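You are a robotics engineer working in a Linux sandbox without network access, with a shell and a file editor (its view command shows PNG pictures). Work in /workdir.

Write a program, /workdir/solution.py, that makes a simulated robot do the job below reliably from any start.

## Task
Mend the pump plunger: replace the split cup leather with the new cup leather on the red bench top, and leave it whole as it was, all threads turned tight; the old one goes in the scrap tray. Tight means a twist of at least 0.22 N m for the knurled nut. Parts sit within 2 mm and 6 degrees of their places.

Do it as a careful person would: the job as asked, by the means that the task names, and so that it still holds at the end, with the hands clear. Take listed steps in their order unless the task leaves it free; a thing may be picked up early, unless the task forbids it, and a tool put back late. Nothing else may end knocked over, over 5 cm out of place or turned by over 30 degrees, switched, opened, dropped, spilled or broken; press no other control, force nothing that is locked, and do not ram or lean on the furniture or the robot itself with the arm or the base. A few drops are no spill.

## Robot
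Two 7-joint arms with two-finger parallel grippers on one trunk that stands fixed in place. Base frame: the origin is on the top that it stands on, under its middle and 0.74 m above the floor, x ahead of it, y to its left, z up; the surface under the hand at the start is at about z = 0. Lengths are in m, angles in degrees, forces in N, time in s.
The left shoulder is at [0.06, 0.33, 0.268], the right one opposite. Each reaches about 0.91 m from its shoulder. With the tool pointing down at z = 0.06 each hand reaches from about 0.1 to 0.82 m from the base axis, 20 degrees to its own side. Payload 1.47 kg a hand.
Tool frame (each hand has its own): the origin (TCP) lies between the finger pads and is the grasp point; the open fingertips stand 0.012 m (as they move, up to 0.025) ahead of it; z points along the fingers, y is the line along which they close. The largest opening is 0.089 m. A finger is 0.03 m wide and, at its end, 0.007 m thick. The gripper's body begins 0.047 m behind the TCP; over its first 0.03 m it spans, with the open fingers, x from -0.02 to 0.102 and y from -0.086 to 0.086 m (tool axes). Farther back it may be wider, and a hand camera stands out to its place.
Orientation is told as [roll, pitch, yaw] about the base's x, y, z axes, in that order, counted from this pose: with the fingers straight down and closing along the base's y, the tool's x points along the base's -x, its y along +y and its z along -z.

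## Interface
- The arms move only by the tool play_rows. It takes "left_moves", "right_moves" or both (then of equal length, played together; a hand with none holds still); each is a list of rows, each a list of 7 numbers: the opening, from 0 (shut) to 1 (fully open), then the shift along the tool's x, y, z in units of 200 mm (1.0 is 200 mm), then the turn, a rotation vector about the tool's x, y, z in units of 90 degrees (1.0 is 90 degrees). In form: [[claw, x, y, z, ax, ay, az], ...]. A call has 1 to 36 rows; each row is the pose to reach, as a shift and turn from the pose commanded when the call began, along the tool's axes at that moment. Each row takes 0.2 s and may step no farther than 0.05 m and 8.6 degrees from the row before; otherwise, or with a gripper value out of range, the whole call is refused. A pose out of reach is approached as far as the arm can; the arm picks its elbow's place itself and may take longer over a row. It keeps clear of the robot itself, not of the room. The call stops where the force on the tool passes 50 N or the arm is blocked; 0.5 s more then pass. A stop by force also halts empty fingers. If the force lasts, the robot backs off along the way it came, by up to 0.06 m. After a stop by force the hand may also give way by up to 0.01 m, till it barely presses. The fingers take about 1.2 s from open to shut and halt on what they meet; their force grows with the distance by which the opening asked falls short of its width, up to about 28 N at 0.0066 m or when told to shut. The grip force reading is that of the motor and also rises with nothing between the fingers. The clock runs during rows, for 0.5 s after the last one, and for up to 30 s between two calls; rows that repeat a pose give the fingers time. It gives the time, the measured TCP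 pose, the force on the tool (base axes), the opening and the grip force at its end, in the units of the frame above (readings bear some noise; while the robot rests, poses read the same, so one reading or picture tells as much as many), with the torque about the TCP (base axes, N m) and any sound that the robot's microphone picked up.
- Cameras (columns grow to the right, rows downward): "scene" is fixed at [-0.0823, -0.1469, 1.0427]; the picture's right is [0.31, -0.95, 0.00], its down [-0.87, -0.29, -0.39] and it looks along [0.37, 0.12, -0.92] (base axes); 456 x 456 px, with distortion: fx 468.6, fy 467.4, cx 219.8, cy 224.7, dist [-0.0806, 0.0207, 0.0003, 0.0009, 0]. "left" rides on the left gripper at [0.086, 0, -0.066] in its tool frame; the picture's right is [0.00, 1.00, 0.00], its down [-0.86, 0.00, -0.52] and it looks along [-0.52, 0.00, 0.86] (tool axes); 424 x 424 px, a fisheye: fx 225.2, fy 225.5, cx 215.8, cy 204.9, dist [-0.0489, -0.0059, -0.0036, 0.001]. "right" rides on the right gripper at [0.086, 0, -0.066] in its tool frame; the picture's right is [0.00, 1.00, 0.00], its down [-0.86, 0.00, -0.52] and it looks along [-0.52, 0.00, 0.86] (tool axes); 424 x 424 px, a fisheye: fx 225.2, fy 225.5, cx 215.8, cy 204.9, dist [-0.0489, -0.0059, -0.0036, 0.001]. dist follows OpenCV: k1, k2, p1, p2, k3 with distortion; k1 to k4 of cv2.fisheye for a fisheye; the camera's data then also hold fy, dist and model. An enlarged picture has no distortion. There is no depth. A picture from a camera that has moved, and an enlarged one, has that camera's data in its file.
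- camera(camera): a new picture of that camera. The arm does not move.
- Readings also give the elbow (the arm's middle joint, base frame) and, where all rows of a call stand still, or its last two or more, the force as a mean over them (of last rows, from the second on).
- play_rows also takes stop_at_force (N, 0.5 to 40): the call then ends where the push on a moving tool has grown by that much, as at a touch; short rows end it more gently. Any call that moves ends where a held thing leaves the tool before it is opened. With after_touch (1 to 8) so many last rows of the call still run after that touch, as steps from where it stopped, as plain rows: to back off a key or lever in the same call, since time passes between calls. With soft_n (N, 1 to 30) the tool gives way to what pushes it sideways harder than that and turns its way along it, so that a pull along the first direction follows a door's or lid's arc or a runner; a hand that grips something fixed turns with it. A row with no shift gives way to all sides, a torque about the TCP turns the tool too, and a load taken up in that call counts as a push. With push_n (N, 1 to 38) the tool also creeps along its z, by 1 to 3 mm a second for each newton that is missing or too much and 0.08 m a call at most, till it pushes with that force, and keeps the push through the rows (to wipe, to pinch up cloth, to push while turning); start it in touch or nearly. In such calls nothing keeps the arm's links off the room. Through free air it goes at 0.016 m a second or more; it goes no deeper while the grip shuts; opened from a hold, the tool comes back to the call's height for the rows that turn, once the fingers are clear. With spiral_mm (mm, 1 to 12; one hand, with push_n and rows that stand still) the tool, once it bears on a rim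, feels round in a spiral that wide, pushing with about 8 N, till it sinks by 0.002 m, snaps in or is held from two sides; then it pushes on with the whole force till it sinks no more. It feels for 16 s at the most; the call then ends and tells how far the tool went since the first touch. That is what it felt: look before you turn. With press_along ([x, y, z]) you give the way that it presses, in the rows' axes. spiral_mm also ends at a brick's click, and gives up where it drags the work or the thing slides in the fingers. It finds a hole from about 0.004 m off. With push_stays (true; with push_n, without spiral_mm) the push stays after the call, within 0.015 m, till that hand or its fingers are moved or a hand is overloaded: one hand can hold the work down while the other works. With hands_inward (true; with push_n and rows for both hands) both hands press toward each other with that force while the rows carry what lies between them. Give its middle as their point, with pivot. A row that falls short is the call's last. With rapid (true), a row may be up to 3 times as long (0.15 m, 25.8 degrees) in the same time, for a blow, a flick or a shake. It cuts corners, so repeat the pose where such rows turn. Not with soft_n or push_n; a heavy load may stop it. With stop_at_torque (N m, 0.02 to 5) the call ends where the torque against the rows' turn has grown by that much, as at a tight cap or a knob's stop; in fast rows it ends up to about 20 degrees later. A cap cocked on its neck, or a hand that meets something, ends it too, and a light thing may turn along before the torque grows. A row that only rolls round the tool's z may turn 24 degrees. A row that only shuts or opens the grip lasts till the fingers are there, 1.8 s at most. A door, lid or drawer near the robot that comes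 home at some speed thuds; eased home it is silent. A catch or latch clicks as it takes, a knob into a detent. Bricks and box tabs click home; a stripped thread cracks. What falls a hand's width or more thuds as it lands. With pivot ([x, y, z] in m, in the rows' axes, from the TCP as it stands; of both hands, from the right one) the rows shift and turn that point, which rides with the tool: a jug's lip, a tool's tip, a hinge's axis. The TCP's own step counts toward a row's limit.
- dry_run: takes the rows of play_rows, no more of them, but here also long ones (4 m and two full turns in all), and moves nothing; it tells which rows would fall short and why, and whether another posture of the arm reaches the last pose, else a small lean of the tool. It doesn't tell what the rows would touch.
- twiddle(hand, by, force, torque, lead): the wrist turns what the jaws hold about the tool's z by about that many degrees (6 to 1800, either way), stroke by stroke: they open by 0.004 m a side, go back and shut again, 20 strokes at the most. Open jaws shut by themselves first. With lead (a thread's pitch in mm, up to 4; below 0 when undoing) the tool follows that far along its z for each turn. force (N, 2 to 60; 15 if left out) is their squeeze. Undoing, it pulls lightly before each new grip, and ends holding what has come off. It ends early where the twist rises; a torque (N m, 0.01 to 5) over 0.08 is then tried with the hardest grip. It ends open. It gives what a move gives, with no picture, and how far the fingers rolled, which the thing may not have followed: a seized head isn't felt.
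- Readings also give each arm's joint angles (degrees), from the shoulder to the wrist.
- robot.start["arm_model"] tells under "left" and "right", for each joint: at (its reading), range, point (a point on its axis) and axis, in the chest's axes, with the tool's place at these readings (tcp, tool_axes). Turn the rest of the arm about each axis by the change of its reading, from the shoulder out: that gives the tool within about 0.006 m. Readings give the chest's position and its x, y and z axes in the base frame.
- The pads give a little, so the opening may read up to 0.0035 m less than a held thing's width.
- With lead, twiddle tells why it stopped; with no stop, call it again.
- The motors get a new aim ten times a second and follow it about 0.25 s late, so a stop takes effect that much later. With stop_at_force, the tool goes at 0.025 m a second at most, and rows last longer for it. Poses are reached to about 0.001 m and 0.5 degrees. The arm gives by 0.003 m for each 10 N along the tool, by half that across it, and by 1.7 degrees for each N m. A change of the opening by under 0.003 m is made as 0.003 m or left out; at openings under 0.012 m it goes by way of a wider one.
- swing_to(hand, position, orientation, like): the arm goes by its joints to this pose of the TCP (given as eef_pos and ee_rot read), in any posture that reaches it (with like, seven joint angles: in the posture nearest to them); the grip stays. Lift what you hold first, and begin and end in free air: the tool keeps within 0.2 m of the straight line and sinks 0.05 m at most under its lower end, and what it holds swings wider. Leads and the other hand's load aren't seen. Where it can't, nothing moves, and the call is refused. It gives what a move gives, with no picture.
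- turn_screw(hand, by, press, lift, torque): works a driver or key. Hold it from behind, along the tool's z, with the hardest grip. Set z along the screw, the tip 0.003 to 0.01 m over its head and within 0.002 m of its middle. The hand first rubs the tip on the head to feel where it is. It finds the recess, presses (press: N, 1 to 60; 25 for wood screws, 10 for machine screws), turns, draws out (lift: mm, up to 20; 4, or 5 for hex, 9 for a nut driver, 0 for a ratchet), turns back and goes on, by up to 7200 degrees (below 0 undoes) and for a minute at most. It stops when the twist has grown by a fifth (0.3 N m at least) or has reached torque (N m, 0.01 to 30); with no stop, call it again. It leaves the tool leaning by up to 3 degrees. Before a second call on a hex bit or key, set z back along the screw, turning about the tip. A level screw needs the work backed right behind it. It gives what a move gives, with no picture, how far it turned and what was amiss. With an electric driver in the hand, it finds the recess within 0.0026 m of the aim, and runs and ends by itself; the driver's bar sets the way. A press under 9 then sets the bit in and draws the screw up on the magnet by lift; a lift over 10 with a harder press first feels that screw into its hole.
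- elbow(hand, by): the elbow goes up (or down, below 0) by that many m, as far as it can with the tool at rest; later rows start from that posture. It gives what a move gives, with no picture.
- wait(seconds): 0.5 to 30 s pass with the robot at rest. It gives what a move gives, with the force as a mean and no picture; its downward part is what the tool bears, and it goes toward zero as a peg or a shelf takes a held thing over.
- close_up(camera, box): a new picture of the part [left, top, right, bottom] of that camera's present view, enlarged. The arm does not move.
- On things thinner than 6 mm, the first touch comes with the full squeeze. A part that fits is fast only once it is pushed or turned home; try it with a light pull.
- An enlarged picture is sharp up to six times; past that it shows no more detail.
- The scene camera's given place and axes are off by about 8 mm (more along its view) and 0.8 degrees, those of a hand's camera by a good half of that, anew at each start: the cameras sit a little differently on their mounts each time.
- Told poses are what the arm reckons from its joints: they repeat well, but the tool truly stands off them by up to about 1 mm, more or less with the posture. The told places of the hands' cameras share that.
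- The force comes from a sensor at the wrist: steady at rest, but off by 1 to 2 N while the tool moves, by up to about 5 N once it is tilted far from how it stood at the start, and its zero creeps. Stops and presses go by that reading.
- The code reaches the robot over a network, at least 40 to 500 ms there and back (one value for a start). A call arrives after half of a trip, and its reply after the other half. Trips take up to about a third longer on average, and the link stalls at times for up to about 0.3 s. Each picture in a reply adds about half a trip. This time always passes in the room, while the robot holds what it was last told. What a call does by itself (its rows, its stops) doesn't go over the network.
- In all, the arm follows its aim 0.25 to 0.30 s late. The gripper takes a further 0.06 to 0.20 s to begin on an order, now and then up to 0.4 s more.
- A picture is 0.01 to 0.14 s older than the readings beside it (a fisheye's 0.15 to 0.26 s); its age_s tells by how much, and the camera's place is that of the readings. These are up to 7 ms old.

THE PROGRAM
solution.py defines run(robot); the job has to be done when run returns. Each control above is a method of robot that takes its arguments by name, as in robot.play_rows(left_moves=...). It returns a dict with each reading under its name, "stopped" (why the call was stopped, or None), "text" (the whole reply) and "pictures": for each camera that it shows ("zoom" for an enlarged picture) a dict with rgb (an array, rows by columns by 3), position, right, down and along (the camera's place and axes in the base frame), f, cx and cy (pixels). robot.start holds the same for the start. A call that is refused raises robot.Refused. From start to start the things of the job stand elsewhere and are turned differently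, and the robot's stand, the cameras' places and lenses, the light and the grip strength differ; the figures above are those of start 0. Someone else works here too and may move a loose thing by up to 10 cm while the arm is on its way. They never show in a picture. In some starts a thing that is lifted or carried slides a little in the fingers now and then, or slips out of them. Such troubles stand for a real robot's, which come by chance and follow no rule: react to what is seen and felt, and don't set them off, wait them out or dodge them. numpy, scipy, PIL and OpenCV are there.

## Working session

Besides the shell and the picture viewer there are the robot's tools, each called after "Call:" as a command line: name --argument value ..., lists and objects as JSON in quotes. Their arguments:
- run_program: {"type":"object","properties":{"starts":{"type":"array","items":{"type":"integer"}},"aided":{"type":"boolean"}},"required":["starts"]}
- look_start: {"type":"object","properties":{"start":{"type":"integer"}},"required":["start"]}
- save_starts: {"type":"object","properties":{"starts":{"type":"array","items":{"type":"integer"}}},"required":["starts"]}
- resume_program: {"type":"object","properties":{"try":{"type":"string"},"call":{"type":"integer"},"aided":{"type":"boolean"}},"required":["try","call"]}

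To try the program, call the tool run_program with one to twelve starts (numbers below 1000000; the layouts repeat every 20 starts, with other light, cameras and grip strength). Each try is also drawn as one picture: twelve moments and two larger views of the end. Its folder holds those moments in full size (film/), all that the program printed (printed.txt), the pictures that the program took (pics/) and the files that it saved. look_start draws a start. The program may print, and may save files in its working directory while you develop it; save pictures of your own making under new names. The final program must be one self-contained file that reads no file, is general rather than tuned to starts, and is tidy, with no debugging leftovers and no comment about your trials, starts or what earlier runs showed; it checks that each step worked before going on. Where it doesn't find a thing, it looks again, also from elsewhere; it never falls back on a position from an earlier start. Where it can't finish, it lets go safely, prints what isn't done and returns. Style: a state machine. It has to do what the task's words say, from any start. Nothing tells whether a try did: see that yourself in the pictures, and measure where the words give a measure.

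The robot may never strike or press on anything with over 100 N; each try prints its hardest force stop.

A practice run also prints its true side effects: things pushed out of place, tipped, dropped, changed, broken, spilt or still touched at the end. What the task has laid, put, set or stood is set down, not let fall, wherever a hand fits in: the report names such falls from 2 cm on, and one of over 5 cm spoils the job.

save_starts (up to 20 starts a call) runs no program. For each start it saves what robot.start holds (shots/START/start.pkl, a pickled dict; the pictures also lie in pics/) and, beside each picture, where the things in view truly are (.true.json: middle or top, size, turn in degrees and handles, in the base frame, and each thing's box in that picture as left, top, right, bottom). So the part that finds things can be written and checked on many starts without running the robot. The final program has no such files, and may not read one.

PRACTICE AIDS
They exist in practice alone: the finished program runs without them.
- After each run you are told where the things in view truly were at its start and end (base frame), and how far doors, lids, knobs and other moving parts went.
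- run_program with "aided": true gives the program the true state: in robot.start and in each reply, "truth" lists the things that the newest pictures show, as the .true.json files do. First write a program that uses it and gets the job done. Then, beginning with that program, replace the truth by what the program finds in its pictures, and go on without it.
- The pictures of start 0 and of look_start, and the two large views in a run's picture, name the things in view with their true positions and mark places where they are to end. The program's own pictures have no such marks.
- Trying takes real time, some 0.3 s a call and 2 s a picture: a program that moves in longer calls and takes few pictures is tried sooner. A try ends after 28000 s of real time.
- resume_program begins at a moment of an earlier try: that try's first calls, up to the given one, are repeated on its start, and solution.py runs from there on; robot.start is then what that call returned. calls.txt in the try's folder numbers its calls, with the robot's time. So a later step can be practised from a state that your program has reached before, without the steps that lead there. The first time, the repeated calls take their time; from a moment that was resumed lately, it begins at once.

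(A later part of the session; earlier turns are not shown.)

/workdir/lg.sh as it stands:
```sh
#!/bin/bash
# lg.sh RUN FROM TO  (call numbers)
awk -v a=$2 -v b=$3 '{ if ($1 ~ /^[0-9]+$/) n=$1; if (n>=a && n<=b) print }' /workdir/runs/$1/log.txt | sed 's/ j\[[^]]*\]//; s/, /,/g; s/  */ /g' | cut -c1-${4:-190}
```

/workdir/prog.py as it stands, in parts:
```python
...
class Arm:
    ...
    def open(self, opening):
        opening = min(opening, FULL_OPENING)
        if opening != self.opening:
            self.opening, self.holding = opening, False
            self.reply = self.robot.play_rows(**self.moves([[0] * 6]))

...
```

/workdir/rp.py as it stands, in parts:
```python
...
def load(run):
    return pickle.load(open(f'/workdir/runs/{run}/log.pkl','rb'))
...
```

Call:
run_program --starts '[1023,1020,1022,1024,1025,1027,1031,1032,1037,1039,1038,1034]' --aided true

```text
start 1023: the program ran to its end; ended at 297 s after 146 calls; force stops 0; side effects: none; picture: runs/021_start1023/film.png
truly, at the start (base frame, m): cup leather middle [0.193, 0.142, 0.008], turned -172.0 degrees; brass spacer middle [0.17, 0.0, 0.085], turned -90.0 degrees; cup leather middle [0.17, 0.0, 0.094], turned -90.0 degrees; iron follower middle [0.17, 0.0, 0.109], turned -90.0 degrees; fibre washer middle [0.17, 0.0, 0.119], turned -90.0 degrees; knurled nut middle [0.17, 0.0, 0.129], turned -90.0 degrees; split cup leather middle [0.17, 0.0, 0.064], turned -90.0 degrees; plunger scrap top [0.18, -0.2, 0.004], turned -90.0 degrees; plunger leaflet middle [0.49, 0.012, 0.133], turned -105.0 degrees; scrap tray middle [0.18, -0.2, 0.014], turned -90.0 degrees
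truly, at the end (base frame, m): cup leather middle [0.193, 0.142, 0.008], turned -172.0 degrees; brass spacer middle [0.311, 0.201, 0.013], turned -109.0 degrees; cup leather middle [0.29, 0.1, 0.008], turned -93.0 degrees; iron follower middle [0.07, -0.121, 0.008], turned -126.0 degrees; fibre washer middle [0.27, -0.1, 0.002], turned 160.0 degrees; knurled nut middle [0.27, 0.0, 0.008], turned -20.0 degrees; split cup leather middle [0.169, -0.171, 0.012], turned -146.0 degrees; plunger scrap top [0.175, -0.2, 0.004], turned -89.0 degrees; scrap tray middle [0.175, -0.2, 0.014], turned -89.0 degrees; plunger leaflet middle [0.49, 0.012, 0.133], turned -105.0 degrees
The brass spacer left the fingers.
SCRAP was hindered: a pose is out of reach
SCRAP was hindered: a pose is out of reach
SCRAP was hindered: a pose is out of reach
SCRAP was hindered: a pose is out of reach
SCRAP was hindered: a pose is out of reach
SCRAP was hindered: a pose is out of reach
SCRAP was hindered: a pose is out of reach
SCRAP was hindered: a pose is out of reach
Stopped: the step SCRAP keeps failing. Not done: the split leather is not in the tray, the plunger is not put together with the new leather, the nut is not known to be tight.

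start 1020: the program ran to its end; ended at 282 s after 153 calls; force stops 0; side effects: none; picture: runs/021_start1020/film.png
truly, at the start (base frame, m): cup leather middle [0.078, 0.111, 0.008], turned 87.0 degrees; brass spacer middle [0.22, -0.05, 0.085], turned -90.0 degrees; cup leather middle [0.22, -0.05, 0.094], turned -90.0 degrees; iron follower middle [0.22, -0.05, 0.109], turned -90.0 degrees; fibre washer middle [0.22, -0.05, 0.119], turned -90.0 degrees; knurled nut middle [0.22, -0.05, 0.129], turned -90.0 degrees; split cup leather middle [0.22, -0.05, 0.064], turned -90.0 degrees; plunger scrap top [0.23, -0.25, 0.004], turned -90.0 degrees; plunger leaflet middle [0.501, 0.054, 0.133], turned -97.0 degrees; scrap tray middle [0.23, -0.25, 0.014], turned -90.0 degrees
truly, at the end (base frame, m): cup leather middle [0.078, 0.111, 0.008], turned 87.0 degrees; brass spacer middle [0.341, 0.15, 0.013], turned -95.0 degrees; cup leather middle [0.28, 0.07, 0.008], turned -92.0 degrees; iron follower middle [0.18, 0.069, 0.008], turned -138.0 degrees; fibre washer middle [0.321, -0.09, 0.002], turned -169.0 degrees; knurled nut middle [0.12, -0.091, 0.008], turned -1.0 degrees; split cup leather middle [0.222, -0.204, 0.026], turned -97.0 degrees; plunger scrap top [0.23, -0.25, 0.004], turned -90.0 degrees; scrap tray middle [0.23, -0.25, 0.014], turned -90.0 degrees; plunger leaflet middle [0.501, 0.054, 0.133], turned -97.0 degrees
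SCRAP was hindered: a pose is out of reach
SCRAP was hindered: a pose is out of reach
SCRAP was hindered: a pose is out of reach
SCRAP was hindered: a pose is out of reach
SCRAP was hindered: a pose is out of reach
SCRAP was hindered: a pose is out of reach
SCRAP was hindered: a pose is out of reach
SCRAP was hindered: a pose is out of reach
The hand could not be taken clear.
Stopped: the step SCRAP keeps failing. Not done: the split leather is not in the tray, the plunger is not put together with the new leather, the nut is not known to be tight.

start 1022: the program ran to its end; ended at 551 s after 297 calls; force stops 0; side effects: none; picture: runs/021_start1022/film.png
truly, at the start (base frame, m): cup leather middle [0.271, 0.262, 0.008], turned -90.0 degrees; brass spacer middle [0.403, 0.234, 0.085], turned -135.0 degrees; cup leather middle [0.403, 0.234, 0.094], turned -135.0 degrees; iron follower middle [0.403, 0.234, 0.109], turned -135.0 degrees; fibre washer middle [0.403, 0.234, 0.119], turned -135.0 degrees; knurled nut middle [0.403, 0.234, 0.129], turned -135.0 degrees; split cup leather middle [0.403, 0.234, 0.064], turned -135.0 degrees; plunger scrap top [0.269, 0.085, 0.004], turned -135.0 degrees; plunger leaflet middle [0.575, 0.071, 0.133], turned -133.0 degrees; scrap tray middle [0.269, 0.085, 0.014], turned -135.0 degrees
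truly, at the end (base frame, m): cup leather middle [0.403, 0.233, 0.064], turned -49.0 degrees; brass spacer middle [0.403, 0.233, 0.085], turned -138.0 degrees; cup leather middle [0.403, 0.233, 0.094], turned -143.0 degrees; iron follower middle [0.403, 0.233, 0.109], turned -140.0 degrees; fibre washer middle [0.404, 0.233, 0.119], turned -142.0 degrees; knurled nut middle [0.403, 0.234, 0.129], turned -1.0 degrees; split cup leather middle [0.267, 0.086, 0.012], turned -169.0 degrees; plunger scrap top [0.269, 0.085, 0.004], turned -135.0 degrees; plunger leaflet middle [0.575, 0.071, 0.133], turned -133.0 degrees; scrap tray middle [0.269, 0.085, 0.014], turned -135.0 degrees
The knurled nut left the fingers.
The plunger is mended.

start 1024: the program ran to its end; ended at 531 s after 283 calls; force stops 0; side effects: none; picture: runs/021_start1024/film.png
truly, at the start (base frame, m): cup leather middle [0.298, 0.232, 0.008], turned -129.0 degrees; brass spacer middle [0.262, 0.092, 0.085], turned -135.0 degrees; cup leather middle [0.262, 0.092, 0.094], turned -135.0 degrees; iron follower middle [0.262, 0.092, 0.109], turned -135.0 degrees; fibre washer middle [0.262, 0.092, 0.119], turned -135.0 degrees; knurled nut middle [0.262, 0.092, 0.129], turned -135.0 degrees; split cup leather middle [0.262, 0.092, 0.064], turned -135.0 degrees; plunger scrap top [0.127, -0.057, 0.004], turned -135.0 degrees; plunger leaflet middle [0.53, 0.05, 0.133], turned -139.0 degrees
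truly, at the end (base frame, m): cup leather middle [0.261, 0.092, 0.064], turned 140.0 degrees; brass spacer middle [0.261, 0.092, 0.085], turned -136.0 degrees; cup leather middle [0.261, 0.092, 0.094], turned -138.0 degrees; iron follower middle [0.262, 0.092, 0.109], turned -139.0 degrees; fibre washer middle [0.262, 0.092, 0.119], turned -141.0 degrees; knurled nut middle [0.262, 0.092, 0.129], turned 10.0 degrees; split cup leather middle [0.129, -0.058, 0.012], turned -135.0 degrees; plunger scrap top [0.127, -0.057, 0.004], turned -135.0 degrees; plunger leaflet middle [0.53, 0.05, 0.133], turned -139.0 degrees; scrap tray middle [0.127, -0.057, 0.014], turned -135.0 degrees
The plunger is mended.

start 1025: the program ran to its end; ended at 535 s after 279 calls; force stops 0; side effects: none; picture: runs/021_start1025/film.png
truly, at the start (base frame, m): cup leather middle [0.377, 0.213, 0.008], turned -169.0 degrees; brass spacer middle [0.262, 0.092, 0.085], turned -135.0 degrees; cup leather middle [0.262, 0.092, 0.094], turned -135.0 degrees; iron follower middle [0.262, 0.092, 0.109], turned -135.0 degrees; fibre washer middle [0.262, 0.092, 0.119], turned -135.0 degrees; knurled nut middle [0.262, 0.092, 0.129], turned -135.0 degrees; split cup leather middle [0.262, 0.092, 0.064], turned -135.0 degrees; plunger scrap top [0.127, -0.057, 0.004], turned -135.0 degrees; plunger leaflet middle [0.566, -0.018, 0.133], turned -156.0 degrees; scrap tray middle [0.127, -0.057, 0.014], turned -135.0 degrees
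truly, at the end (base frame, m): cup leather middle [0.261, 0.092, 0.064], turned 163.0 degrees; brass spacer middle [0.262, 0.092, 0.085], turned -137.0 degrees; cup leather middle [0.262, 0.092, 0.094], turned -138.0 degrees; iron follower middle [0.262, 0.092, 0.109], turned -138.0 degrees; fibre washer middle [0.262, 0.091, 0.119], turned -139.0 degrees; knurled nut middle [0.262, 0.092, 0.129], turned 9.0 degrees; split cup leather middle [0.129, -0.055, 0.012], turned -135.0 degrees; plunger scrap top [0.127, -0.057, 0.004], turned -135.0 degrees; scrap tray middle [0.127, -0.057, 0.014], turned -135.0 degrees; plunger leaflet middle [0.566, -0.018, 0.133], turned -156.0 degrees
The plunger is mended.

start 1027: the program ran to its end; ended at 518 s after 304 calls; force stops 0; side effects: none; picture: runs/021_start1027/film.png
truly, at the start (base frame, m): cup leather middle [0.112, 0.073, 0.008], turned -53.0 degrees; brass spacer middle [0.22, 0.0, 0.085], turned -90.0 degrees; cup leather middle [0.22, 0.0, 0.094], turned -90.0 degrees; iron follower middle [0.22, 0.0, 0.109], turned -90.0 degrees; fibre washer middle [0.22, 0.0, 0.119], turned -90.0 degrees; knurled nut middle [0.22, 0.0, 0.129], turned -90.0 degrees; split cup leather middle [0.22, 0.0, 0.064], turned -90.0 degrees; plunger scrap top [0.23, -0.2, 0.004], turned -90.0 degrees; scrap tray middle [0.23, -0.2, 0.014], turned -90.0 degrees; plunger leaflet middle [0.512, 0.159, 0.133], turned -90.0 degrees
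truly, at the end (base frame, m): cup leather middle [0.22, 0.0, 0.064], turned -140.0 degrees; brass spacer middle [0.22, 0.0, 0.085], turned -92.0 degrees; cup leather middle [0.22, 0.0, 0.094], turned -102.0 degrees; iron follower middle [0.22, 0.0, 0.109], turned -94.0 degrees; fibre washer middle [0.221, 0.0, 0.119], turned -96.0 degrees; knurled nut middle [0.22, 0.0, 0.129], turned 57.0 degrees; split cup leather middle [0.232, -0.204, 0.012], turned -48.0 degrees; plunger scrap top [0.23, -0.2, 0.004], turned -90.0 degrees; scrap tray middle [0.23, -0.2, 0.014], turned -90.0 degrees; plunger leaflet middle [0.512, 0.159, 0.133], turned -90.0 degrees
SCRAP was hindered: a pose is out of reach
The plunger is mended.

start 1031: the program ran to its end; ended at 277 s after 158 calls; force stops 0; side effects: none; picture: runs/021_start1031/film.png
truly, at the start (base frame, m): cup leather middle [0.173, 0.289, 0.008], turned -62.0 degrees; brass spacer middle [0.22, 0.05, 0.085], turned -90.0 degrees; cup leather middle [0.22, 0.05, 0.094], turned -90.0 degrees; iron follower middle [0.22, 0.05, 0.109], turned -90.0 degrees; fibre washer middle [0.22, 0.05, 0.119], turned -90.0 degrees; knurled nut middle [0.22, 0.05, 0.129], turned -90.0 degrees; split cup leather middle [0.22, 0.05, 0.064], turned -90.0 degrees; plunger scrap top [0.23, -0.15, 0.004], turned -90.0 degrees; plunger leaflet middle [0.51, 0.078, 0.133], turned -104.0 degrees; scrap tray middle [0.23, -0.15, 0.014], turned -90.0 degrees
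truly, at the end (base frame, m): cup leather middle [0.173, 0.289, 0.008], turned -62.0 degrees; brass spacer middle [0.321, 0.15, 0.013], turned -100.0 degrees; cup leather middle [0.121, -0.07, 0.008], turned -166.0 degrees; iron follower middle [0.201, 0.17, 0.008], turned -63.0 degrees; fibre washer middle [0.12, 0.089, 0.002], turned -126.0 degrees; knurled nut middle [0.319, 0.05, 0.008], turned -53.0 degrees; split cup leather middle [0.232, -0.148, 0.012], turned -151.0 degrees; plunger scrap top [0.23, -0.15, 0.004], turned -90.0 degrees; scrap tray middle [0.23, -0.15, 0.014], turned -90.0 degrees; plunger leaflet middle [0.51, 0.078, 0.133], turned -104.0 degrees
Stopped: no hand can get at the cup leather. Not done: the plunger is not put together with the new leather, the nut is not known to be tight.

start 1032: the program ran to its end; ended at 628 s after 321 calls; force stops 1, the hardest at 56 N; side effects: none; picture: runs/021_start1032/film.png
truly, at the start (base frame, m): cup leather middle [0.24, -0.012, 0.008], turned -149.0 degrees; brass spacer middle [0.32, -0.15, 0.085], turned -90.0 degrees; cup leather middle [0.32, -0.15, 0.094], turned -90.0 degrees; iron follower middle [0.32, -0.15, 0.109], turned -90.0 degrees; fibre washer middle [0.32, -0.15, 0.119], turned -90.0 degrees; knurled nut middle [0.32, -0.15, 0.129], turned -90.0 degrees; split cup leather middle [0.32, -0.15, 0.064], turned -90.0 degrees; plunger scrap top [0.33, -0.35, 0.004], turned -90.0 degrees; plunger leaflet middle [0.597, -0.185, 0.133], turned -73.0 degrees; scrap tray middle [0.33, -0.35, 0.014], turned -90.0 degrees
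truly, at the end (base frame, m): cup leather middle [0.32, -0.15, 0.064], turned 135.0 degrees; brass spacer middle [0.32, -0.15, 0.085], turned -38.0 degrees; cup leather middle [0.32, -0.15, 0.094], turned -92.0 degrees; iron follower middle [0.32, -0.15, 0.109], turned -93.0 degrees; fibre washer middle [0.32, -0.15, 0.119], turned -108.0 degrees; knurled nut middle [0.32, -0.15, 0.129], turned 52.0 degrees; split cup leather middle [0.331, -0.349, 0.012], turned -117.0 degrees; plunger scrap top [0.33, -0.35, 0.004], turned -90.0 degrees; plunger leaflet middle [0.597, -0.185, 0.133], turned -73.0 degrees; scrap tray middle [0.33, -0.35, 0.014], turned -90.0 degrees
The brass spacer left the fingers.
The brass spacer left the fingers.
The plunger is mended.

start 1037: the program ran to its end; ended at 267 s after 150 calls; force stops 0; side effects: none; picture: runs/021_start1037/film.png
truly, at the start (base frame, m): cup leather middle [0.312, -0.06, 0.008], turned -161.0 degrees; brass spacer middle [0.22, -0.05, 0.085], turned -90.0 degrees; cup leather middle [0.22, -0.05, 0.094], turned -90.0 degrees; iron follower middle [0.22, -0.05, 0.109], turned -90.0 degrees; fibre washer middle [0.22, -0.05, 0.119], turned -90.0 degrees; knurled nut middle [0.22, -0.05, 0.129], turned -90.0 degrees; split cup leather middle [0.22, -0.05, 0.064], turned -90.0 degrees; plunger scrap top [0.23, -0.25, 0.004], turned -90.0 degrees; plunger leaflet middle [0.516, 0.01, 0.133], turned -84.0 degrees; scrap tray middle [0.23, -0.25, 0.014], turned -90.0 degrees
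truly, at the end (base frame, m): cup leather middle [0.312, -0.06, 0.008], turned -161.0 degrees; brass spacer middle [0.3, 0.17, 0.013], turned -76.0 degrees; cup leather middle [0.322, -0.15, 0.008], turned -34.0 degrees; iron follower middle [0.28, 0.07, 0.008], turned -92.0 degrees; fibre washer middle [0.18, 0.07, 0.002], turned -135.0 degrees; knurled nut middle [0.12, -0.09, 0.008], turned 10.0 degrees; split cup leather middle [0.225, -0.205, 0.026], turned -98.0 degrees; plunger scrap top [0.23, -0.25, 0.004], turned -90.0 degrees; scrap tray middle [0.23, -0.25, 0.014], turned -90.0 degrees; plunger leaflet middle [0.516, 0.01, 0.133], turned -84.0 degrees
SCRAP was hindered: a pose is out of reach
SCRAP was hindered: a pose is out of reach
SCRAP was hindered: a pose is out of reach
SCRAP was hindered: a pose is out of reach
SCRAP was hindered: a pose is out of reach
SCRAP was hindered: a pose is out of reach
SCRAP was hindered: a pose is out of reach
SCRAP was hindered: a pose is out of reach
The hand could not be taken clear.
Stopped: the step SCRAP keeps failing. Not done: the split leather is not in the tray, the plunger is not put together with the new leather, the nut is not known to be tight.

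start 1039: the program ran to its end; ended at 589 s after 275 calls; force stops 0; side effects: none; picture: runs/021_start1039/film.png
truly, at the start (base frame, m): cup leather middle [0.471, 0.197, 0.008], turned 109.0 degrees; brass spacer middle [0.332, 0.163, 0.085], turned -135.0 degrees; cup leather middle [0.332, 0.163, 0.094], turned -135.0 degrees; iron follower middle [0.332, 0.163, 0.109], turned -135.0 degrees; fibre washer middle [0.332, 0.163, 0.119], turned -135.0 degrees; knurled nut middle [0.332, 0.163, 0.129], turned -135.0 degrees; split cup leather middle [0.332, 0.163, 0.064], turned -135.0 degrees; plunger scrap top [0.198, 0.014, 0.004], turned -135.0 degrees; scrap tray middle [0.198, 0.014, 0.014], turned -135.0 degrees; plunger leaflet middle [0.58, 0.065, 0.133], turned -139.0 degrees
truly, at the end (base frame, m): cup leather middle [0.332, 0.163, 0.064], turned 54.0 degrees; brass spacer middle [0.333, 0.163, 0.085], turned -136.0 degrees; cup leather middle [0.333, 0.162, 0.094], turned -108.0 degrees; iron follower middle [0.332, 0.162, 0.109], turned -139.0 degrees; fibre washer middle [0.333, 0.162, 0.119], turned -142.0 degrees; knurled nut middle [0.332, 0.163, 0.129], turned -5.0 degrees; split cup leather middle [0.199, 0.014, 0.012], turned -149.0 degrees; plunger scrap top [0.198, 0.014, 0.004], turned -135.0 degrees; plunger leaflet middle [0.58, 0.065, 0.133], turned -139.0 degrees; scrap tray middle [0.198, 0.014, 0.014], turned -135.0 degrees
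The plunger is mended.

start 1038: the program ran to its end; ended at 555 s after 297 calls; force stops 0; side effects: none; picture: runs/021_start1038/film.png
truly, at the start (base frame, m): cup leather middle [0.225, 0.262, 0.008], turned 61.0 degrees; brass spacer middle [0.22, 0.1, 0.085], turned -90.0 degrees; cup leather middle [0.22, 0.1, 0.094], turned -90.0 degrees; iron follower middle [0.22, 0.1, 0.109], turned -90.0 degrees; fibre washer middle [0.22, 0.1, 0.119], turned -90.0 degrees; knurled nut middle [0.22, 0.1, 0.129], turned -90.0 degrees; split cup leather middle [0.22, 0.1, 0.064], turned -90.0 degrees; plunger scrap top [0.23, -0.1, 0.004], turned -90.0 degrees; plunger leaflet middle [0.528, 0.278, 0.133], turned -101.0 degrees; scrap tray middle [0.23, -0.1, 0.014], turned -90.0 degrees
truly, at the end (base frame, m): cup leather middle [0.22, 0.1, 0.064], turned 85.0 degrees; brass spacer middle [0.221, 0.1, 0.085], turned -102.0 degrees; cup leather middle [0.221, 0.1, 0.094], turned -92.0 degrees; iron follower middle [0.22, 0.1, 0.109], turned -98.0 degrees; fibre washer middle [0.22, 0.101, 0.119], turned -99.0 degrees; knurled nut middle [0.22, 0.1, 0.129], turned 40.0 degrees; split cup leather middle [0.231, -0.099, 0.012], turned -137.0 degrees; plunger scrap top [0.23, -0.1, 0.004], turned -90.0 degrees; scrap tray middle [0.23, -0.1, 0.014], turned -90.0 degrees; plunger leaflet middle [0.528, 0.278, 0.133], turned -101.0 degrees
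The plunger is mended.

start 1034: the program ran to its end; ended at 348 s after 186 calls; force stops 0; side effects: none; picture: runs/021_start1034/film.png
truly, at the start (base frame, m): cup leather middle [0.252, 0.153, 0.008], turned 45.0 degrees; brass spacer middle [0.27, -0.1, 0.085], turned -90.0 degrees; cup leather middle [0.27, -0.1, 0.094], turned -90.0 degrees; iron follower middle [0.27, -0.1, 0.109], turned -90.0 degrees; fibre washer middle [0.27, -0.1, 0.119], turned -90.0 degrees; knurled nut middle [0.27, -0.1, 0.129], turned -90.0 degrees; split cup leather middle [0.27, -0.1, 0.064], turned -90.0 degrees; plunger scrap top [0.28, -0.3, 0.004], turned -90.0 degrees; plunger leaflet middle [0.545, 0.023, 0.133], turned -73.0 degrees; scrap tray middle [0.28, -0.3, 0.014], turned -90.0 degrees
truly, at the end (base frame, m): cup leather middle [0.27, -0.1, 0.064], turned 24.0 degrees; brass spacer middle [0.439, -0.029, 0.013], turned -144.0 degrees; cup leather middle [0.37, -0.2, 0.008], turned -135.0 degrees; iron follower middle [0.271, 0.021, 0.008], turned -48.0 degrees; fibre washer middle [0.17, -0.04, 0.002], turned -118.0 degrees; knurled nut middle [0.37, -0.1, 0.008], turned -70.0 degrees; split cup leather middle [0.279, -0.301, 0.012], turned -149.0 degrees; plunger scrap top [0.28, -0.3, 0.004], turned -90.0 degrees; plunger leaflet middle [0.548, 0.024, 0.133], turned -73.0 degrees; scrap tray middle [0.28, -0.3, 0.014], turned -90.0 degrees
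The brass spacer left the fingers.
Stopped: no hand can get at the brass spacer. Not done: the plunger is not put together with the new leather, the nut is not known to be tight.
```

```bash
cd /workdir; grep -n "^[A-Z]" runs/021_start1037/log.txt | head -40; ./lg.sh 021_start1037 98 150 330 | head -70
```

```text
1:SURVEY  @ 0
12:CALIBRATE  @ 9
44:DECIDE  @ 32
45:UNSCREW knurled nut @ 32
96:PARK knurled nut @ 82
104:DECIDE knurled nut @ 89
105:LIFT_OFF fibre washer @ 89
111:PARK fibre washer @ 94
118:DECIDE fibre washer @ 100
119:LIFT_OFF iron follower @ 100
125:PARK iron follower @ 105
132:DECIDE iron follower @ 111
133:LIFT_OFF cup leather @ 111
139:PARK cup leather @ 116
146:DECIDE cup leather @ 122
147:LIFT_OFF brass spacer @ 122
153:PARK brass spacer @ 127
160:DECIDE brass spacer @ 133
161:LIFT_OFF split cup leather @ 133
167:SCRAP split cup leather @ 138
169:RECOVER split cup leather @ 139
170:SCRAP split cup leather @ 139
172:RECOVER split cup leather @ 140
173:SCRAP split cup leather @ 140
175:RECOVER split cup leather @ 141
176:SCRAP split cup leather @ 141
178:RECOVER split cup leather @ 142
179:SCRAP split cup leather @ 142
181:RECOVER split cup leather @ 143
182:SCRAP split cup leather @ 143
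184:RECOVER split cup leather @ 144
185:SCRAP split cup leather @ 144
187:RECOVER split cup leather @ 145
188:SCRAP split cup leather @ 145
190:RECOVER split cup leather @ 146
191:SCRAP split cup leather @ 146
196:END real 612
 98 [156.9] l p[0.1795,0.0696,0.0239] r[-0.2,0.2,64.8] F[0.4,0.1,0.6] Mz0.0 g0.0424 T[0.18,0.07,0.004] y-136 t2 [3] STOP 7 ( E r0.4 t-0.2 z0.0
 99 [158.1] l p[0.1795,0.0696,0.0238] r[-0.2,0.2,64.8] F[0.2,0.0,-0.1] Mz0.01 g0.0593 T[0.18,0.07,0.002] y-135 t0 
 100 [159.3] l p[0.1794,0.0708,0.0672] r[-0.1,-0.1,64.8] F[0.0,0.1,-0.3] Mz0.0 g0.0593 T[0.18,0.07,0.002] y-135 t0 E r-0.7 t0.2 z0.2
DECIDE fibre washer @ 100
LIFT_OFF iron follower @ 100
 101 [160.4] l p[0.1794,0.0705,0.0671] r[-0.1,-0.1,64.8] F[0.0,0.0,-0.3] Mz0.0 g0.0663 T[0.22,-0.05,0.11] y-90 t0 
 102 [163.4] l p[0.2192,-0.0501,0.1705] r[-0.3,0.1,112.5] F[0.2,0.0,-0.4] Mz0.0 g0.0663 T[0.22,-0.05,0.11] y-90 t0 E r0.1 t-0.3 z0.5
 103 [165.7] l p[0.2193,-0.0496,0.127] r[-0.3,0.1,112.4] F[0.2,-0.1,-0.1] Mz0.0 g0.0663 T[0.22,-0.05,0.11] y-90 t0 [8] E r-0.4 t-0.0 z-0.1
 104 [167.7] l p[0.2192,-0.0495,0.127] r[-0.3,0.1,112.4] F[0.1,-0.1,0.1] Mz0.0 g0.0496 T[0.22,-0.05,0.11] y-90 t0 
 105 [169.4] l p[0.2193,-0.0496,0.1551] r[-0.3,0.1,112.4] F[0.2,-0.1,-1.2] Mz0.0 g0.0496 T[0.22,-0.05,0.138] y-90 t0 [15] E r-0.4 t-0.0 z0.0
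PARK iron follower @ 105
 106 dry every row is in reach
 107 [172.7] l p[0.279,0.0697,0.0699] r[0.0,-0.3,110.0] F[0.3,0.0,-1.3] Mz0.0 g0.0496 T[0.28,0.07,0.052] y-92 t0 E r-0.0 t-0.6 z-0.2
 108 [174.8] l p[0.2793,0.0704,0.0333] r[0.0,0.4,110.0] F[0.2,-0.1,-1.1] Mz0.01 g0.0496 T[0.28,0.07,0.016] y-92 t0 [6] E r-0.4 t0.1 z0.2
 109 [176.9] l p[0.2794,0.0703,0.025] r[0.0,0.4,110.1] F[0.2,-0.3,-0.1] Mz0.0 g0.0496 T[0.28,0.07,0.008] y-92 t0 [3] STOP 8 ( E r-0.2 t0.1 z0.0
 110 [178.1] l p[0.2794,0.0703,0.0249] r[0.0,0.4,110.1] F[0.2,0.0,-0.2] Mz0.0 g0.0659 T[0.28,0.07,0.008] y-92 t0 
 111 [179.3] l p[0.2792,0.0701,0.0702] r[0.0,0.4,110.0] F[0.0,0.0,-0.3] Mz0.0 g0.0659 T[0.28,0.07,0.008] y-92 t0 E r-0.2 t-0.2 z0.1
DECIDE iron follower @ 111
LIFT_OFF cup leather @ 111
 112 [180.7] l p[0.2793,0.07,0.0702] r[0.0,0.4,110.0] F[0.1,0.0,-0.3] Mz0.0 g0.0699 T[0.22,-0.05,0.094] y-90 t0 
 113 [183.5] l p[0.2186,-0.0503,0.1703] r[-0.2,0.1,112.1] F[0.2,0.0,-0.2] Mz0.0 g0.0699 T[0.22,-0.05,0.094] y-90 t0 E r0.0 t-1.0 z0.3
 114 [186.5] l p[0.2202,-0.0493,0.1109] r[-0.1,0.1,112.7] F[0.2,-0.1,-0.1] Mz-0.01 g0.0699 T[0.22,-0.05,0.094] y-90 t0 [8] E r-0.3 t0.9 z0.5
 115 [188.5] l p[0.22,-0.0494,0.111] r[-0.1,0.1,112.7] F[0.1,-0.1,0.0] Mz-0.01 g0.054 T[0.221,-0.05,0.095] y-90 t1 
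 116 [190.3] l p[0.2198,-0.0494,0.1415] r[-0.1,0.1,112.7] F[0.1,0.0,-0.3] Mz-0.01 g0.054 T[0.22,-0.05,0.125] y-90 t1 [15] E r-0.4 t0.5 z0.1
PARK cup leather @ 116
 117 dry every row is in reach
 118 [194.5] l p[0.3203,-0.1498,0.0693] r[0.3,0.0,178.4] F[0.1,-0.1,-0.2] Mz-0.01 g0.0532 T[0.321,-0.15,0.053] y-33 t0 E r0.3 t0.8 z-0.1
 119 [196.6] l p[0.3202,-0.1491,0.0324] r[0.3,0.0,178.4] F[0.0,0.0,-0.2] Mz0.0 g0.0532 T[0.321,-0.149,0.017] y-33 t0 [6] E r-0.4 t1.0 z-0.0
 120 [198.8] l p[0.3206,-0.1498,0.0244] r[0.3,0.0,178.4] F[0.2,0.0,0.9] Mz0.01 g0.0532 T[0.321,-0.15,0.008] y-33 t0 [3] STOP 8 ( E r0.4 t1.0 z0.0
 121 [200.0] l p[0.3206,-0.1498,0.0243] r[0.3,0.0,178.4] F[0.2,-0.2,0.1] Mz0.0 g0.0705 T[0.322,-0.15,0.008] y-34 t0 
 122 [201.3] l p[0.3193,-0.1493,0.0695] r[-0.1,-0.1,178.5] F[0.1,0.0,-0.2] Mz0.0 g0.0705 T[0.322,-0.15,0.008] y-34 t0 E r-0.6 t0.1 z0.1
DECIDE cup leather @ 122
LIFT_OFF brass spacer @ 122
 123 [202.5] l p[0.3194,-0.1494,0.0695] r[-0.1,-0.1,178.5] F[0.1,0.0,-0.1] Mz0.0 g0.0612 T[0.22,-0.05,0.085] y-90 t0 
 124 [206.1] l p[0.2195,-0.0495,0.17] r[0.0,0.1,112.5] F[0.3,0.0,-0.3] Mz0.01 g0.0612 T[0.22,-0.05,0.085] y-90 t0 E r-0.4 t0.2 z0.0
 125 [209.6] l p[0.2191,-0.05,0.0974] r[0.1,0.1,112.6] F[0.1,0.0,0.2] Mz0.0 g0.0612 T[0.22,-0.05,0.085] y-90 t0 [8] E r-0.1 t-0.4 z-0.4
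 126 [211.5] l p[0.2192,-0.05,0.0975] r[0.0,0.1,112.6] F[0.1,0.0,0.3] Mz0.0 g0.0452 T[0.22,-0.05,0.085] y-90 t0 
 127 [214.4] l p[0.2197,-0.0499,0.1561] r[0.0,0.1,112.6] F[0.1,-0.3,-2.4] Mz0.0 g0.0452 T[0.22,-0.05,0.144] y-90 t0 [15] E r0.1 t0.2 z0.3
PARK brass spacer @ 127
 128 dry every row is in reach
 129 [218.4] l p[0.2986,0.1702,0.0709] r[-0.1,-0.1,126.4] F[0.1,-0.1,-2.2] Mz-0.01 g0.0452 T[0.299,0.171,0.058] y-76 t0 E r-0.8 t-0.4 z0.1
 130 [220.5] l p[0.2989,0.17,0.0333] r[0.0,-0.1,126.4] F[0.2,0.0,-2.3] Mz0.0 g0.0452 T[0.299,0.17,0.021] y-76 t0 [6] E r-0.4 t-0.4 z-0.5
 131 [222.5] l p[0.2986,0.1705,0.026] r[0.0,-0.1,126.4] F[0.3,0.1,-2.4] Mz0.0 g0.0452 T[0.299,0.171,0.013] y-76 t0 [3] STOP 7 ( E r-1.0 t-0.1 z0.0
 132 [223.9] l p[0.2997,0.1702,0.026] r[0.0,-0.1,126.4] F[0.1,0.1,-0.2] Mz0.0 g0.0608 T[0.3,0.17,0.013] y-76 t0 
 133 [225.1] l p[0.2989,0.1711,0.0708] r[-0.1,0.0,126.4] F[0.2,0.1,-0.1] Mz0.0 g0.0608 T[0.3,0.17,0.013] y-76 t0 E r-1.0 t0.5 z0.0
DECIDE brass spacer @ 133
LIFT_OFF split cup leather @ 133
 134 [226.3] l p[0.2991,0.171,0.0709] r[-0.1,0.0,126.4] F[0.2,0.1,-0.1] Mz0.0 g0.0695 T[0.22,-0.05,0.064] y-90 t0 
 135 [229.7] l p[0.219,-0.0502,0.1701] r[0.0,-0.3,112.3] F[0.3,0.0,-0.2] Mz0.0 g0.0695 T[0.22,-0.05,0.064] y-90 t0 E r0.1 t-0.5 z0.1
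 136 [233.7] l p[0.2193,-0.0498,0.0853] r[0.1,0.3,112.4] F[0.3,0.2,-0.2] Mz0.0 g0.0695 T[0.22,-0.05,0.064] y-90 t0 [8] E r-0.2 t-0.1 z-0.2
 137 [235.7] l p[0.2193,-0.0498,0.0856] r[0.1,0.3,112.4] F[0.3,0.2,0.0] Mz0.0 g0.054 T[0.22,-0.05,0.064] y-90 t0 
 138 [238.7] l p[0.2201,-0.0496,0.146] r[0.1,0.3,112.4] F[0.3,0.3,-0.4] Mz0.0 g0.054 T[0.221,-0.05,0.124] y-90 t0 [15] E r-0.1 t0.7 z-0.5
SCRAP split cup leather @ 138
 139 [241.1] l p[0.2227,-0.2006,0.1999] r[0.0,0.0,107.6] F[0.2,0.2,-0.2] Mz0.0 g0.054 T[0.224,-0.2,0.178] y-95 t0 ['left hand out of reach,approached as far as the arm can: row 9 (row 9: the arm would meet the other arm; shor']
RECOVER split cup leather @ 139
SCRAP split cup leather @ 139
 140 [242.3] l p[0.2223,-0.2017,0.1996] r[0.0,0.0,107.1] F[0.0,0.1,-0.3] Mz0.0 g0.054 T[0.223,-0.201,0.178] y-95 t0 ['left hand out of reach,approached as far as the arm can: row 3 (row 3: the arm would meet the other arm; shor']
RECOVER split cup leather @ 140
SCRAP split cup leather @ 140
 141 [243.5] l p[0.2223,-0.2017,0.1996] r[0.0,0.0,107.1] F[0.0,0.1,-0.4] Mz0.0 g0.054 T[0.223,-0.201,0.178] y-95 t0 ['left hand out of reach,approached as far as the arm can: row 3 (row 3: the arm would meet the other arm; shor']
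RECOVER split cup leather @ 141
SCRAP split cup leather @ 141
 142 [244.8] l p[0.2223,-0.2017,0.1996] r[0.0,0.0,107.1] F[-0.1,0.1,-0.3] Mz0.0 g0.054 T[0.223,-0.201,0.178] y-95 t0 ['left hand out of reach,approached as far as the arm can: row 3 (row 3: the arm would meet the other arm; shor']
RECOVER split cup leather @ 142
SCRAP split cup leather @ 142
 143 [246.0] l p[0.2223,-0.2017,0.1996] r[0.0,0.0,107.1] F[-0.1,0.1,-0.4] Mz0.0 g0.054 T[0.223,-0.201,0.178] y-95 t0 ['left hand out of reach,approached as far as the arm can: row 3 (row 3: the arm would meet the other arm; shor']
RECOVER split cup leather @ 143
SCRAP split cup leather @ 143
 144 [247.2] l p[0.2223,-0.2017,0.1996] r[0.0,0.0,107.1] F[0.0,0.1,-0.4] Mz0.0 g0.054 T[0.223,-0.201,0.178] y-95 t0 ['left hand out of reach,approached as far as the arm can: row 3 (row 3: the arm would meet the other arm; shor']
RECOVER split cup leather @ 144
```

View /workdir/runs/021_start1037/film.png

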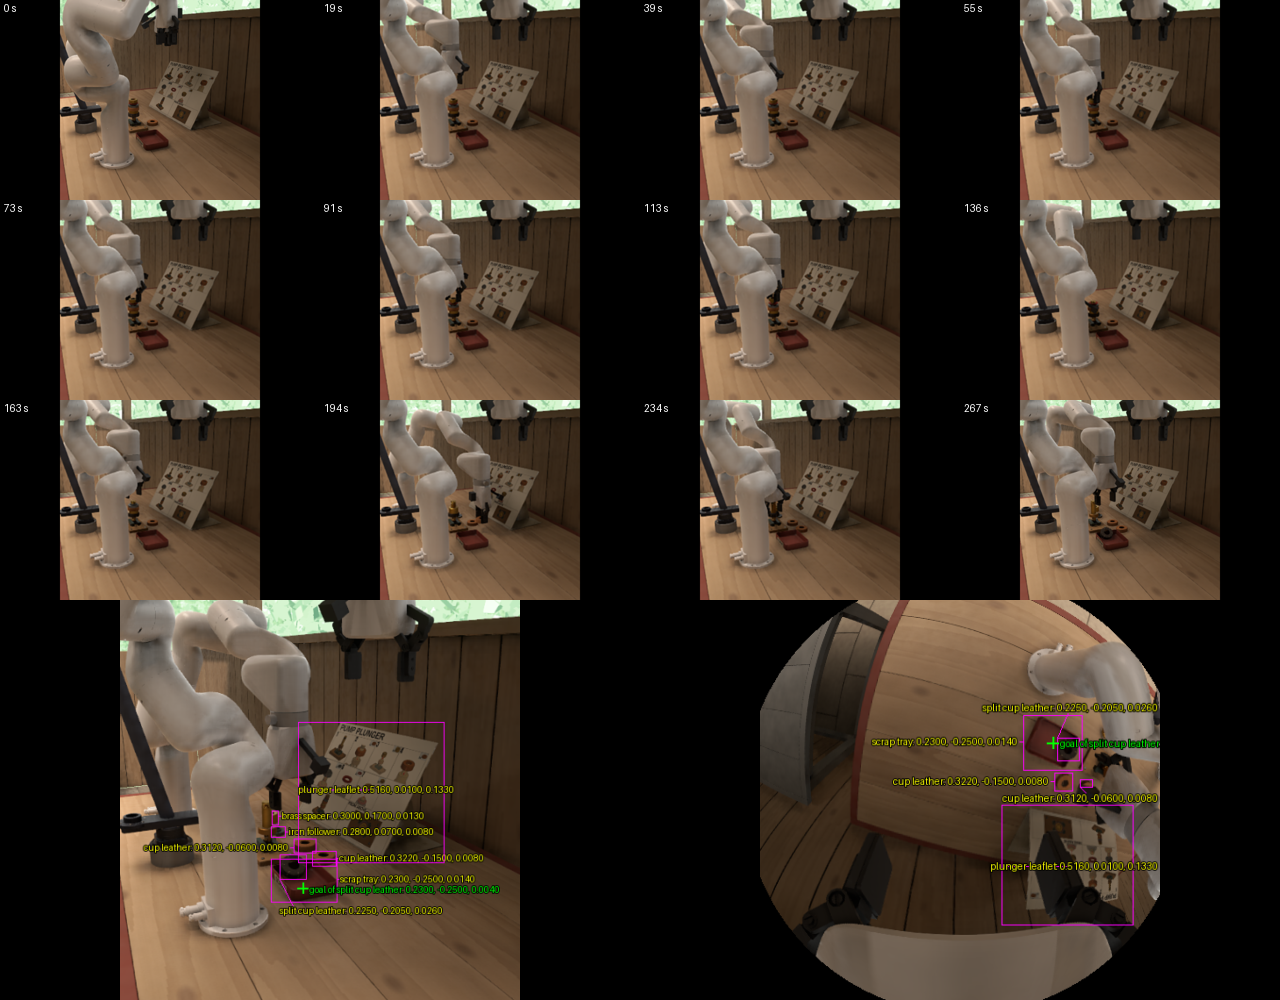

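```bash
cd /workdir && head -12 runs/021_start1037/log.txt | cut -c1-250; python - <<'E'
import pickle,numpy as np
s=pickle.load(open('shots/0/start.pkl','rb')) if __import__('os').path.exists('shots/0/start.pkl') else pickle.load(open('runs/021_start1037/log.pkl','rb'))[0]
for h in ('left','right'):
    m=s['arm_model'][h]
    for k,v in m.items(): print(h,k,v)
E
for s in 1031 1034; do echo; tail -12 runs/021_start$s/log.txt | cut -c1-260; done
```

```text
SURVEY  @ 0
  1 [1.4]  l p[0.3909, -0.0134, 0.3898] r[0.0, 0.0, -0.1] F[0.0, 0.0, 0.0] Mz0.0 g0.0887 j[39, 1, 7, 89, 0, 90, -134]     E r0.1 t0.1 z0.0
  2 [2.2]  r p[0.2905, -0.263, 0.4144] r[0.0, 0.0, 0.0] F[0.0, 0.0, 0.0] Mz0.0 g0.0887 j[61, -48, -22, 120, -17, 105, -138]     E r0.0 t0.0 z0.0
  3 [4.0] swing l p[0.2496, 0.1696, 0.3797] r[0.2, -0.1, -0.1] F[-0.1, -0.1, 0.0] Mz0.0 g0.0887 j[47, -43, -4, 128, -3, 95, -136]    
  4 [5.1] swing r p[0.2502, -0.1702, 0.3797] r[-0.2, -0.1, -0.1] F[0.5, 0.2, -0.2] Mz0.0 g0.0887 j[47, -43, -4, 128, -3, 95, -136]    
   5 camera {'camera': 'left'}
   6 camera {'camera': 'right'}
   7 close_up {'camera': 'left', 'box': [76, 122, 148, 194]}
    FIT fit_standing cup leather [306.89, -55.36, -0.1, 0.07, -0.12] exp [306.0, -56.0, 0.0] match 0.97
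  8 [7.8]  r p[0.2502, -0.1701, 0.3799] r[0.0, -0.1, -0.1] F[0.1, 0.0, -0.2] Mz0.0 g0.0887 j[47, -43, -4, 128, -3, 95, -136]     E r0.1 t-0.2 z-0.1
  9 [13.5] swing r p[0.2512, -0.4909, 0.4397] r[-0.1, -0.2, 20.2] F[0.1, -0.2, -0.1] Mz0.0 g0.0887 j[-44, -38, 2, 115, 1, 104, 118]    
CALIBRATE  @ 9
left at [29.09, 0.86, 3.24, 84.31, -0.13, 94.83, -147.6]
left range [[-175.0, 175.0], [-116.0, 118.0], [-175.0, 175.0], [-3.0, 181.0], [-175.0, 175.0], [-95.0, 178.0], [-175.0, 175.0]]
left point [[0.06, 0.33, 0.0], [0.06, 0.33, 0.0], [0.0639, 0.3279, 0.293], [0.1082, 0.2998, 0.2922], [0.3911, 0.1209, 0.3983], [0.3911, 0.1209, 0.3983], [0.4554, 0.0803, 0.3013]]
left axis [[0.0, 0.0, -1.0], [0.4862, 0.8739, 0.0], [-0.0132, 0.0073, -0.9999], [0.5347, 0.845, -0.0009], [-0.8421, 0.5328, -0.0842], [0.5346, 0.8451, 0.0015], [-0.0008, -0.0013, 1.0]]
left slides [False, False, False, False, False, False, False]
left tcp [0.4556, 0.0805, 0.1515]
left tool_axes [[-1.0, -0.0014, -0.0008], [-0.0014, 1.0, 0.0013], [0.0008, 0.0013, -1.0]]
right at [60.06, -49.84, -20.91, 120.44, -16.81, 106.98, -138.81]
right range [[-175.0, 175.0], [-116.0, 118.0], [-175.0, 175.0], [-3.0, 181.0], [-175.0, 175.0], [-95.0, 178.0], [-175.0, 175.0]]
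right point [[0.06, -0.33, 0.0], [0.06, -0.33, 0.0], [-0.0518, -0.524, 0.189], [-0.0197, -0.506, 0.2265], [0.225, -0.3202, 0.3965], [0.225, -0.3202, 0.3965], [0.2822, -0.2707, 0.2993]]
right axis [[0.0, 0.0, 1.0], [-0.8666, 0.4991, 0.0], [-0.3814, -0.6622, 0.6449], [-0.6946, 0.6657, 0.2727], [0.7191, 0.6321, 0.2888], [-0.6592, 0.7519, -0.0043], [0.0002, -0.0055, -1.0]]
right slides [False, False, False, False, False, False, False]
right tcp [0.2822, -0.2715, 0.1495]
right tool_axes [[-1.0, -0.0009, -0.0002], [-0.0009, 1.0, -0.0055], [0.0002, -0.0055, -1.0]]

   151 close_up {'camera': 'right', 'box': [155, 152, 275, 272]}
    FIT fit_standing split cup leather [232.38, -147.99, 4.02, 0.04, 0.03] exp [231.0, -148.0, 4.0] match 0.88
DECIDE split cup leather @ 151
FETCH cup leather @ 151
   152 dry right hand would fall short: row 5, 6, 7, 8 (row 5: the arm would meet the other arm; short by 0.015 m and 1.0 degrees; no clear posture reaches the l
   153 dry right hand would fall short: row 5, 6, 7, 8 (row 5: the arm would meet the other arm; short by 0.01 m and 0.0 degrees; no clear posture reaches the la
   154 dry right hand would fall short: row 5, 6, 7, 8 (row 5: the arm would meet the other arm; short by 0.023 m and 2.0 degrees; no clear posture reaches the l
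   155 dry right hand would fall short: row 5, 6, 7, 8 (row 5: the arm would meet the other arm; short by 0.01 m and 0.0 degrees; no clear posture reaches the la
   156 dry right hand would fall short: row 5, 6, 7, 8 (row 5: the arm would meet the other arm; short by 0.019 m and 1.0 degrees; no clear posture reaches the l
   157 dry right hand would fall short: row 5, 6, 7, 8 (row 5: the arm would meet the other arm; short by 0.022 m and 2.0 degrees; no clear posture reaches the l
  158 [276.8]  r p[0.2313, -0.1481, 0.2007] r[-0.1, 0.0, -173.3] F[-0.3, -0.4, -0.2] Mz-0.01 g0.064 j[48, -45, -1, 159, -1, 67, 40] T[0.121, -0.07, 0.008] y-166 t0 [20]   E r0.1 t-0.3 z0.7
END real 599

  179 [329.2]  l p[0.4408, -0.0288, 0.3803] r[0.1, 0.0, 16.6] F[-0.3, -0.2, 0.3] Mz0.0 g0.0889 j[43, 11, 0, 79, 0, 91, -120] T[0.439, -0.029, 0.013] y-144 t180    E r0.1 t0.2 z0.3
  180 [334.8] swing l p[0.2514, 0.4911, 0.44] r[-0.1, -0.2, -20.1] F[-0.3, -0.1, 0.0] Mz0.0 g0.0889 j[-44, -38, 2, 115, 2, 104, 118] T[0.439, -0.029, 0.013] y-144 t180   
  181 [340.6] swing r p[0.2499, -0.1697, 0.3804] r[0.2, 0.1, 0.0] F[-0.2, 0.3, -1.0] Mz0.0 g0.0889 j[47, -43, -4, 128, -2, 95, -136] T[0.439, -0.029, 0.013] y-144 t180   
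   182 dry every row is in reach
  183 [345.9]  r p[0.4404, -0.0291, 0.32] r[0.1, -0.1, -141.6] F[-0.1, 0.6, -0.9] Mz0.0 g0.0889 j[25, 1, 14, 100, 0, 78, 0] T[0.439, -0.029, 0.013] y-144 t180    E r-0.3 t-0.0 z0.0
   184 camera {'camera': 'right'}
   185 close_up {'camera': 'right', 'box': [177, 97, 249, 169]}
    FIT fit_standing brass spacer [440.61, -28.64, -0.06, 0.15, 0.17] exp [440.0, -26.0, 0.0] match 0.6
DECIDE brass spacer @ 185
FETCH brass spacer @ 185
  186 [347.7]  r p[0.4404, -0.029, 0.3201] r[0.1, -0.1, -141.5] F[0.0, 0.5, -0.8] Mz0.0 g0.0889 j[25, 1, 14, 100, 0, 78, 0] T[0.439, -0.029, 0.013] y-144 t180 [20]   E r-0.2 t0.1 z0.1
END real 721
```

```bash
cd /workdir && for s in 1023 1022 1032 1034; do echo == $s; grep -B3 -A4 "left the tool" runs/021_start$s/log.txt | sed 's/ j\[[^]]*\]//; s/, /,/g; s/  */ /g' | cut -c1-200; done; grep -n "50 N\|force on" runs/021_start1032/log.txt | cut -c1-300
```

```text
== 1023
 121 [237.8] l p[0.1696,0.0004,0.1564] r[0.1,0.1,167.9] F[0.1,-0.6,-2.5] Mz0.0 g0.0445 T[0.17,0.0,0.144] y-90 t0 [15] E r-0.5 t0.3 z0.6
PARK brass spacer @ 121
 122 dry every row is in reach
 123 [241.4] l p[0.3099,0.2003,0.1386] r[0.0,0.0,152.5] F[-0.3,-0.3,-0.3] Mz-0.01 g0.0277 T[0.311,0.201,0.013] y-109 t0 stopped in row 14 (left hand): the held thing left the tool; the commanded pose 
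SEARCH brass spacer @ 123
 124 [243.6] l p[0.3101,0.2005,0.1388] r[0.0,0.0,152.4] F[-0.4,-0.5,-0.3] Mz0.01 g0.0885 T[0.311,0.201,0.013] y-109 t0 
 125 dry every row is in reach
 126 [246.7] l p[0.3096,0.2005,0.3208] r[0.0,0.0,152.5] F[-0.2,-0.4,-0.2] Mz0.0 g0.0885 T[0.311,0.201,0.013] y-109 t0 E r-0.4 t0.0 z0.8
== 1022
PARK knurled nut @ 75
 76 dry every row is in reach
 77 [139.2] l p[0.5223,0.2937,0.071] r[0.1,0.1,-154.2] F[-0.1,-0.1,-1.0] Mz0.0 g0.0391 T[0.523,0.294,0.052] y-24 t0 E r-0.7 t-0.2 z-0.4
 78 [140.7] l p[0.5234,0.2939,0.0455] r[0.1,0.0,-154.1] F[-0.1,-0.2,-0.2] Mz-0.01 g0.0233 T[0.524,0.293,0.008] y-34 t0 [6] stopped in row 2 (left hand): the held thing left the tool; the commanded pos
SEARCH knurled nut @ 78
 79 [142.8] l p[0.5232,0.2939,0.0453] r[0.1,0.0,-154.2] F[-0.1,-0.2,-0.1] Mz-0.01 g0.0888 T[0.524,0.293,0.008] y-34 t0 
 80 dry every row is in reach
 81 [146.8] l p[0.5234,0.2939,0.3195] r[0.1,0.0,175.5] F[-0.2,-0.2,-0.5] Mz-0.01 g0.0888 T[0.524,0.293,0.008] y-34 t0 E r0.0 t0.0 z-0.5
== 1032
FIT brass spacer @ 190
 191 close_up {'camera': 'right','box': [155,201,279,325]}
 FIT fit_held brass spacer [159.18,-56.8,20.04,0.46,-0.18] exp [158.6,-56.8,19.5] match 0.93
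 192 [374.3] r p[0.2799,-0.1267,0.1633] r[-0.5,-0.2,-158.4] F[0.2,0.1,0.3] Mz0.0 g0.0204 T[0.236,-0.062,0.013] y-15 t0 stopped in row 11 (right hand): the held thing left the tool; the commanded pose 
SEARCH brass spacer @ 192
 193 [376.5] r p[0.28,-0.1269,0.1631] r[-0.5,-0.2,-158.4] F[0.0,0.3,0.4] Mz-0.01 g0.0888 T[0.236,-0.062,0.013] y-15 t0 
 194 dry every row is in reach
 195 [379.8] r p[0.2796,-0.1265,0.3202] r[0.1,0.1,-137.2] F[-0.2,0.2,0.4] Mz-0.01 g0.0888 T[0.236,-0.062,0.013] y-15 t0 E r-0.1 t0.4 z0.2
== 1034
FIT brass spacer @ 163
 164 close_up {'camera': 'right','box': [156,202,278,324]}
 FIT fit_held brass spacer [370.29,1.24,20.71,-0.13,-0.05] exp [370.2,0.8,20.3] match 0.9
 165 [301.1] r p[0.3686,-0.0008,0.1641] r[0.1,-0.2,-103.8] F[-0.1,0.3,-0.9] Mz0.0 g0.0284 T[0.439,-0.029,0.013] y-144 t180 stopped in row 6 (right hand): the held thing left the tool; the commanded po
SEARCH brass spacer @ 165
 166 [303.1] r p[0.3687,-0.0007,0.1644] r[0.1,-0.2,-103.7] F[0.2,0.4,-1.0] Mz0.0 g0.0889 T[0.439,-0.029,0.013] y-144 t180 
 167 dry every row is in reach
 168 [306.4] r p[0.3684,-0.0009,0.3194] r[-0.1,0.0,-133.1] F[0.0,0.5,-1.2] Mz0.0 g0.0889 T[0.439,-0.029,0.013] y-144 t180 E r-0.2 t0.1 z-0.6
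166:  137 [275.3]  r p[0.3155, -0.132, 0.1983] r[-2.3, 2.2, -136.8] F[-0.7, 2.1, 7.5] Mz-0.01 g0.0 j[20, -30, 15, 149, 12, 58, -16] T[0.313, -0.128, 0.149] y-120 t72  stopped in row 15 (right hand): the force on the tool passed its limit at 56 N (the readings are from after th 
```

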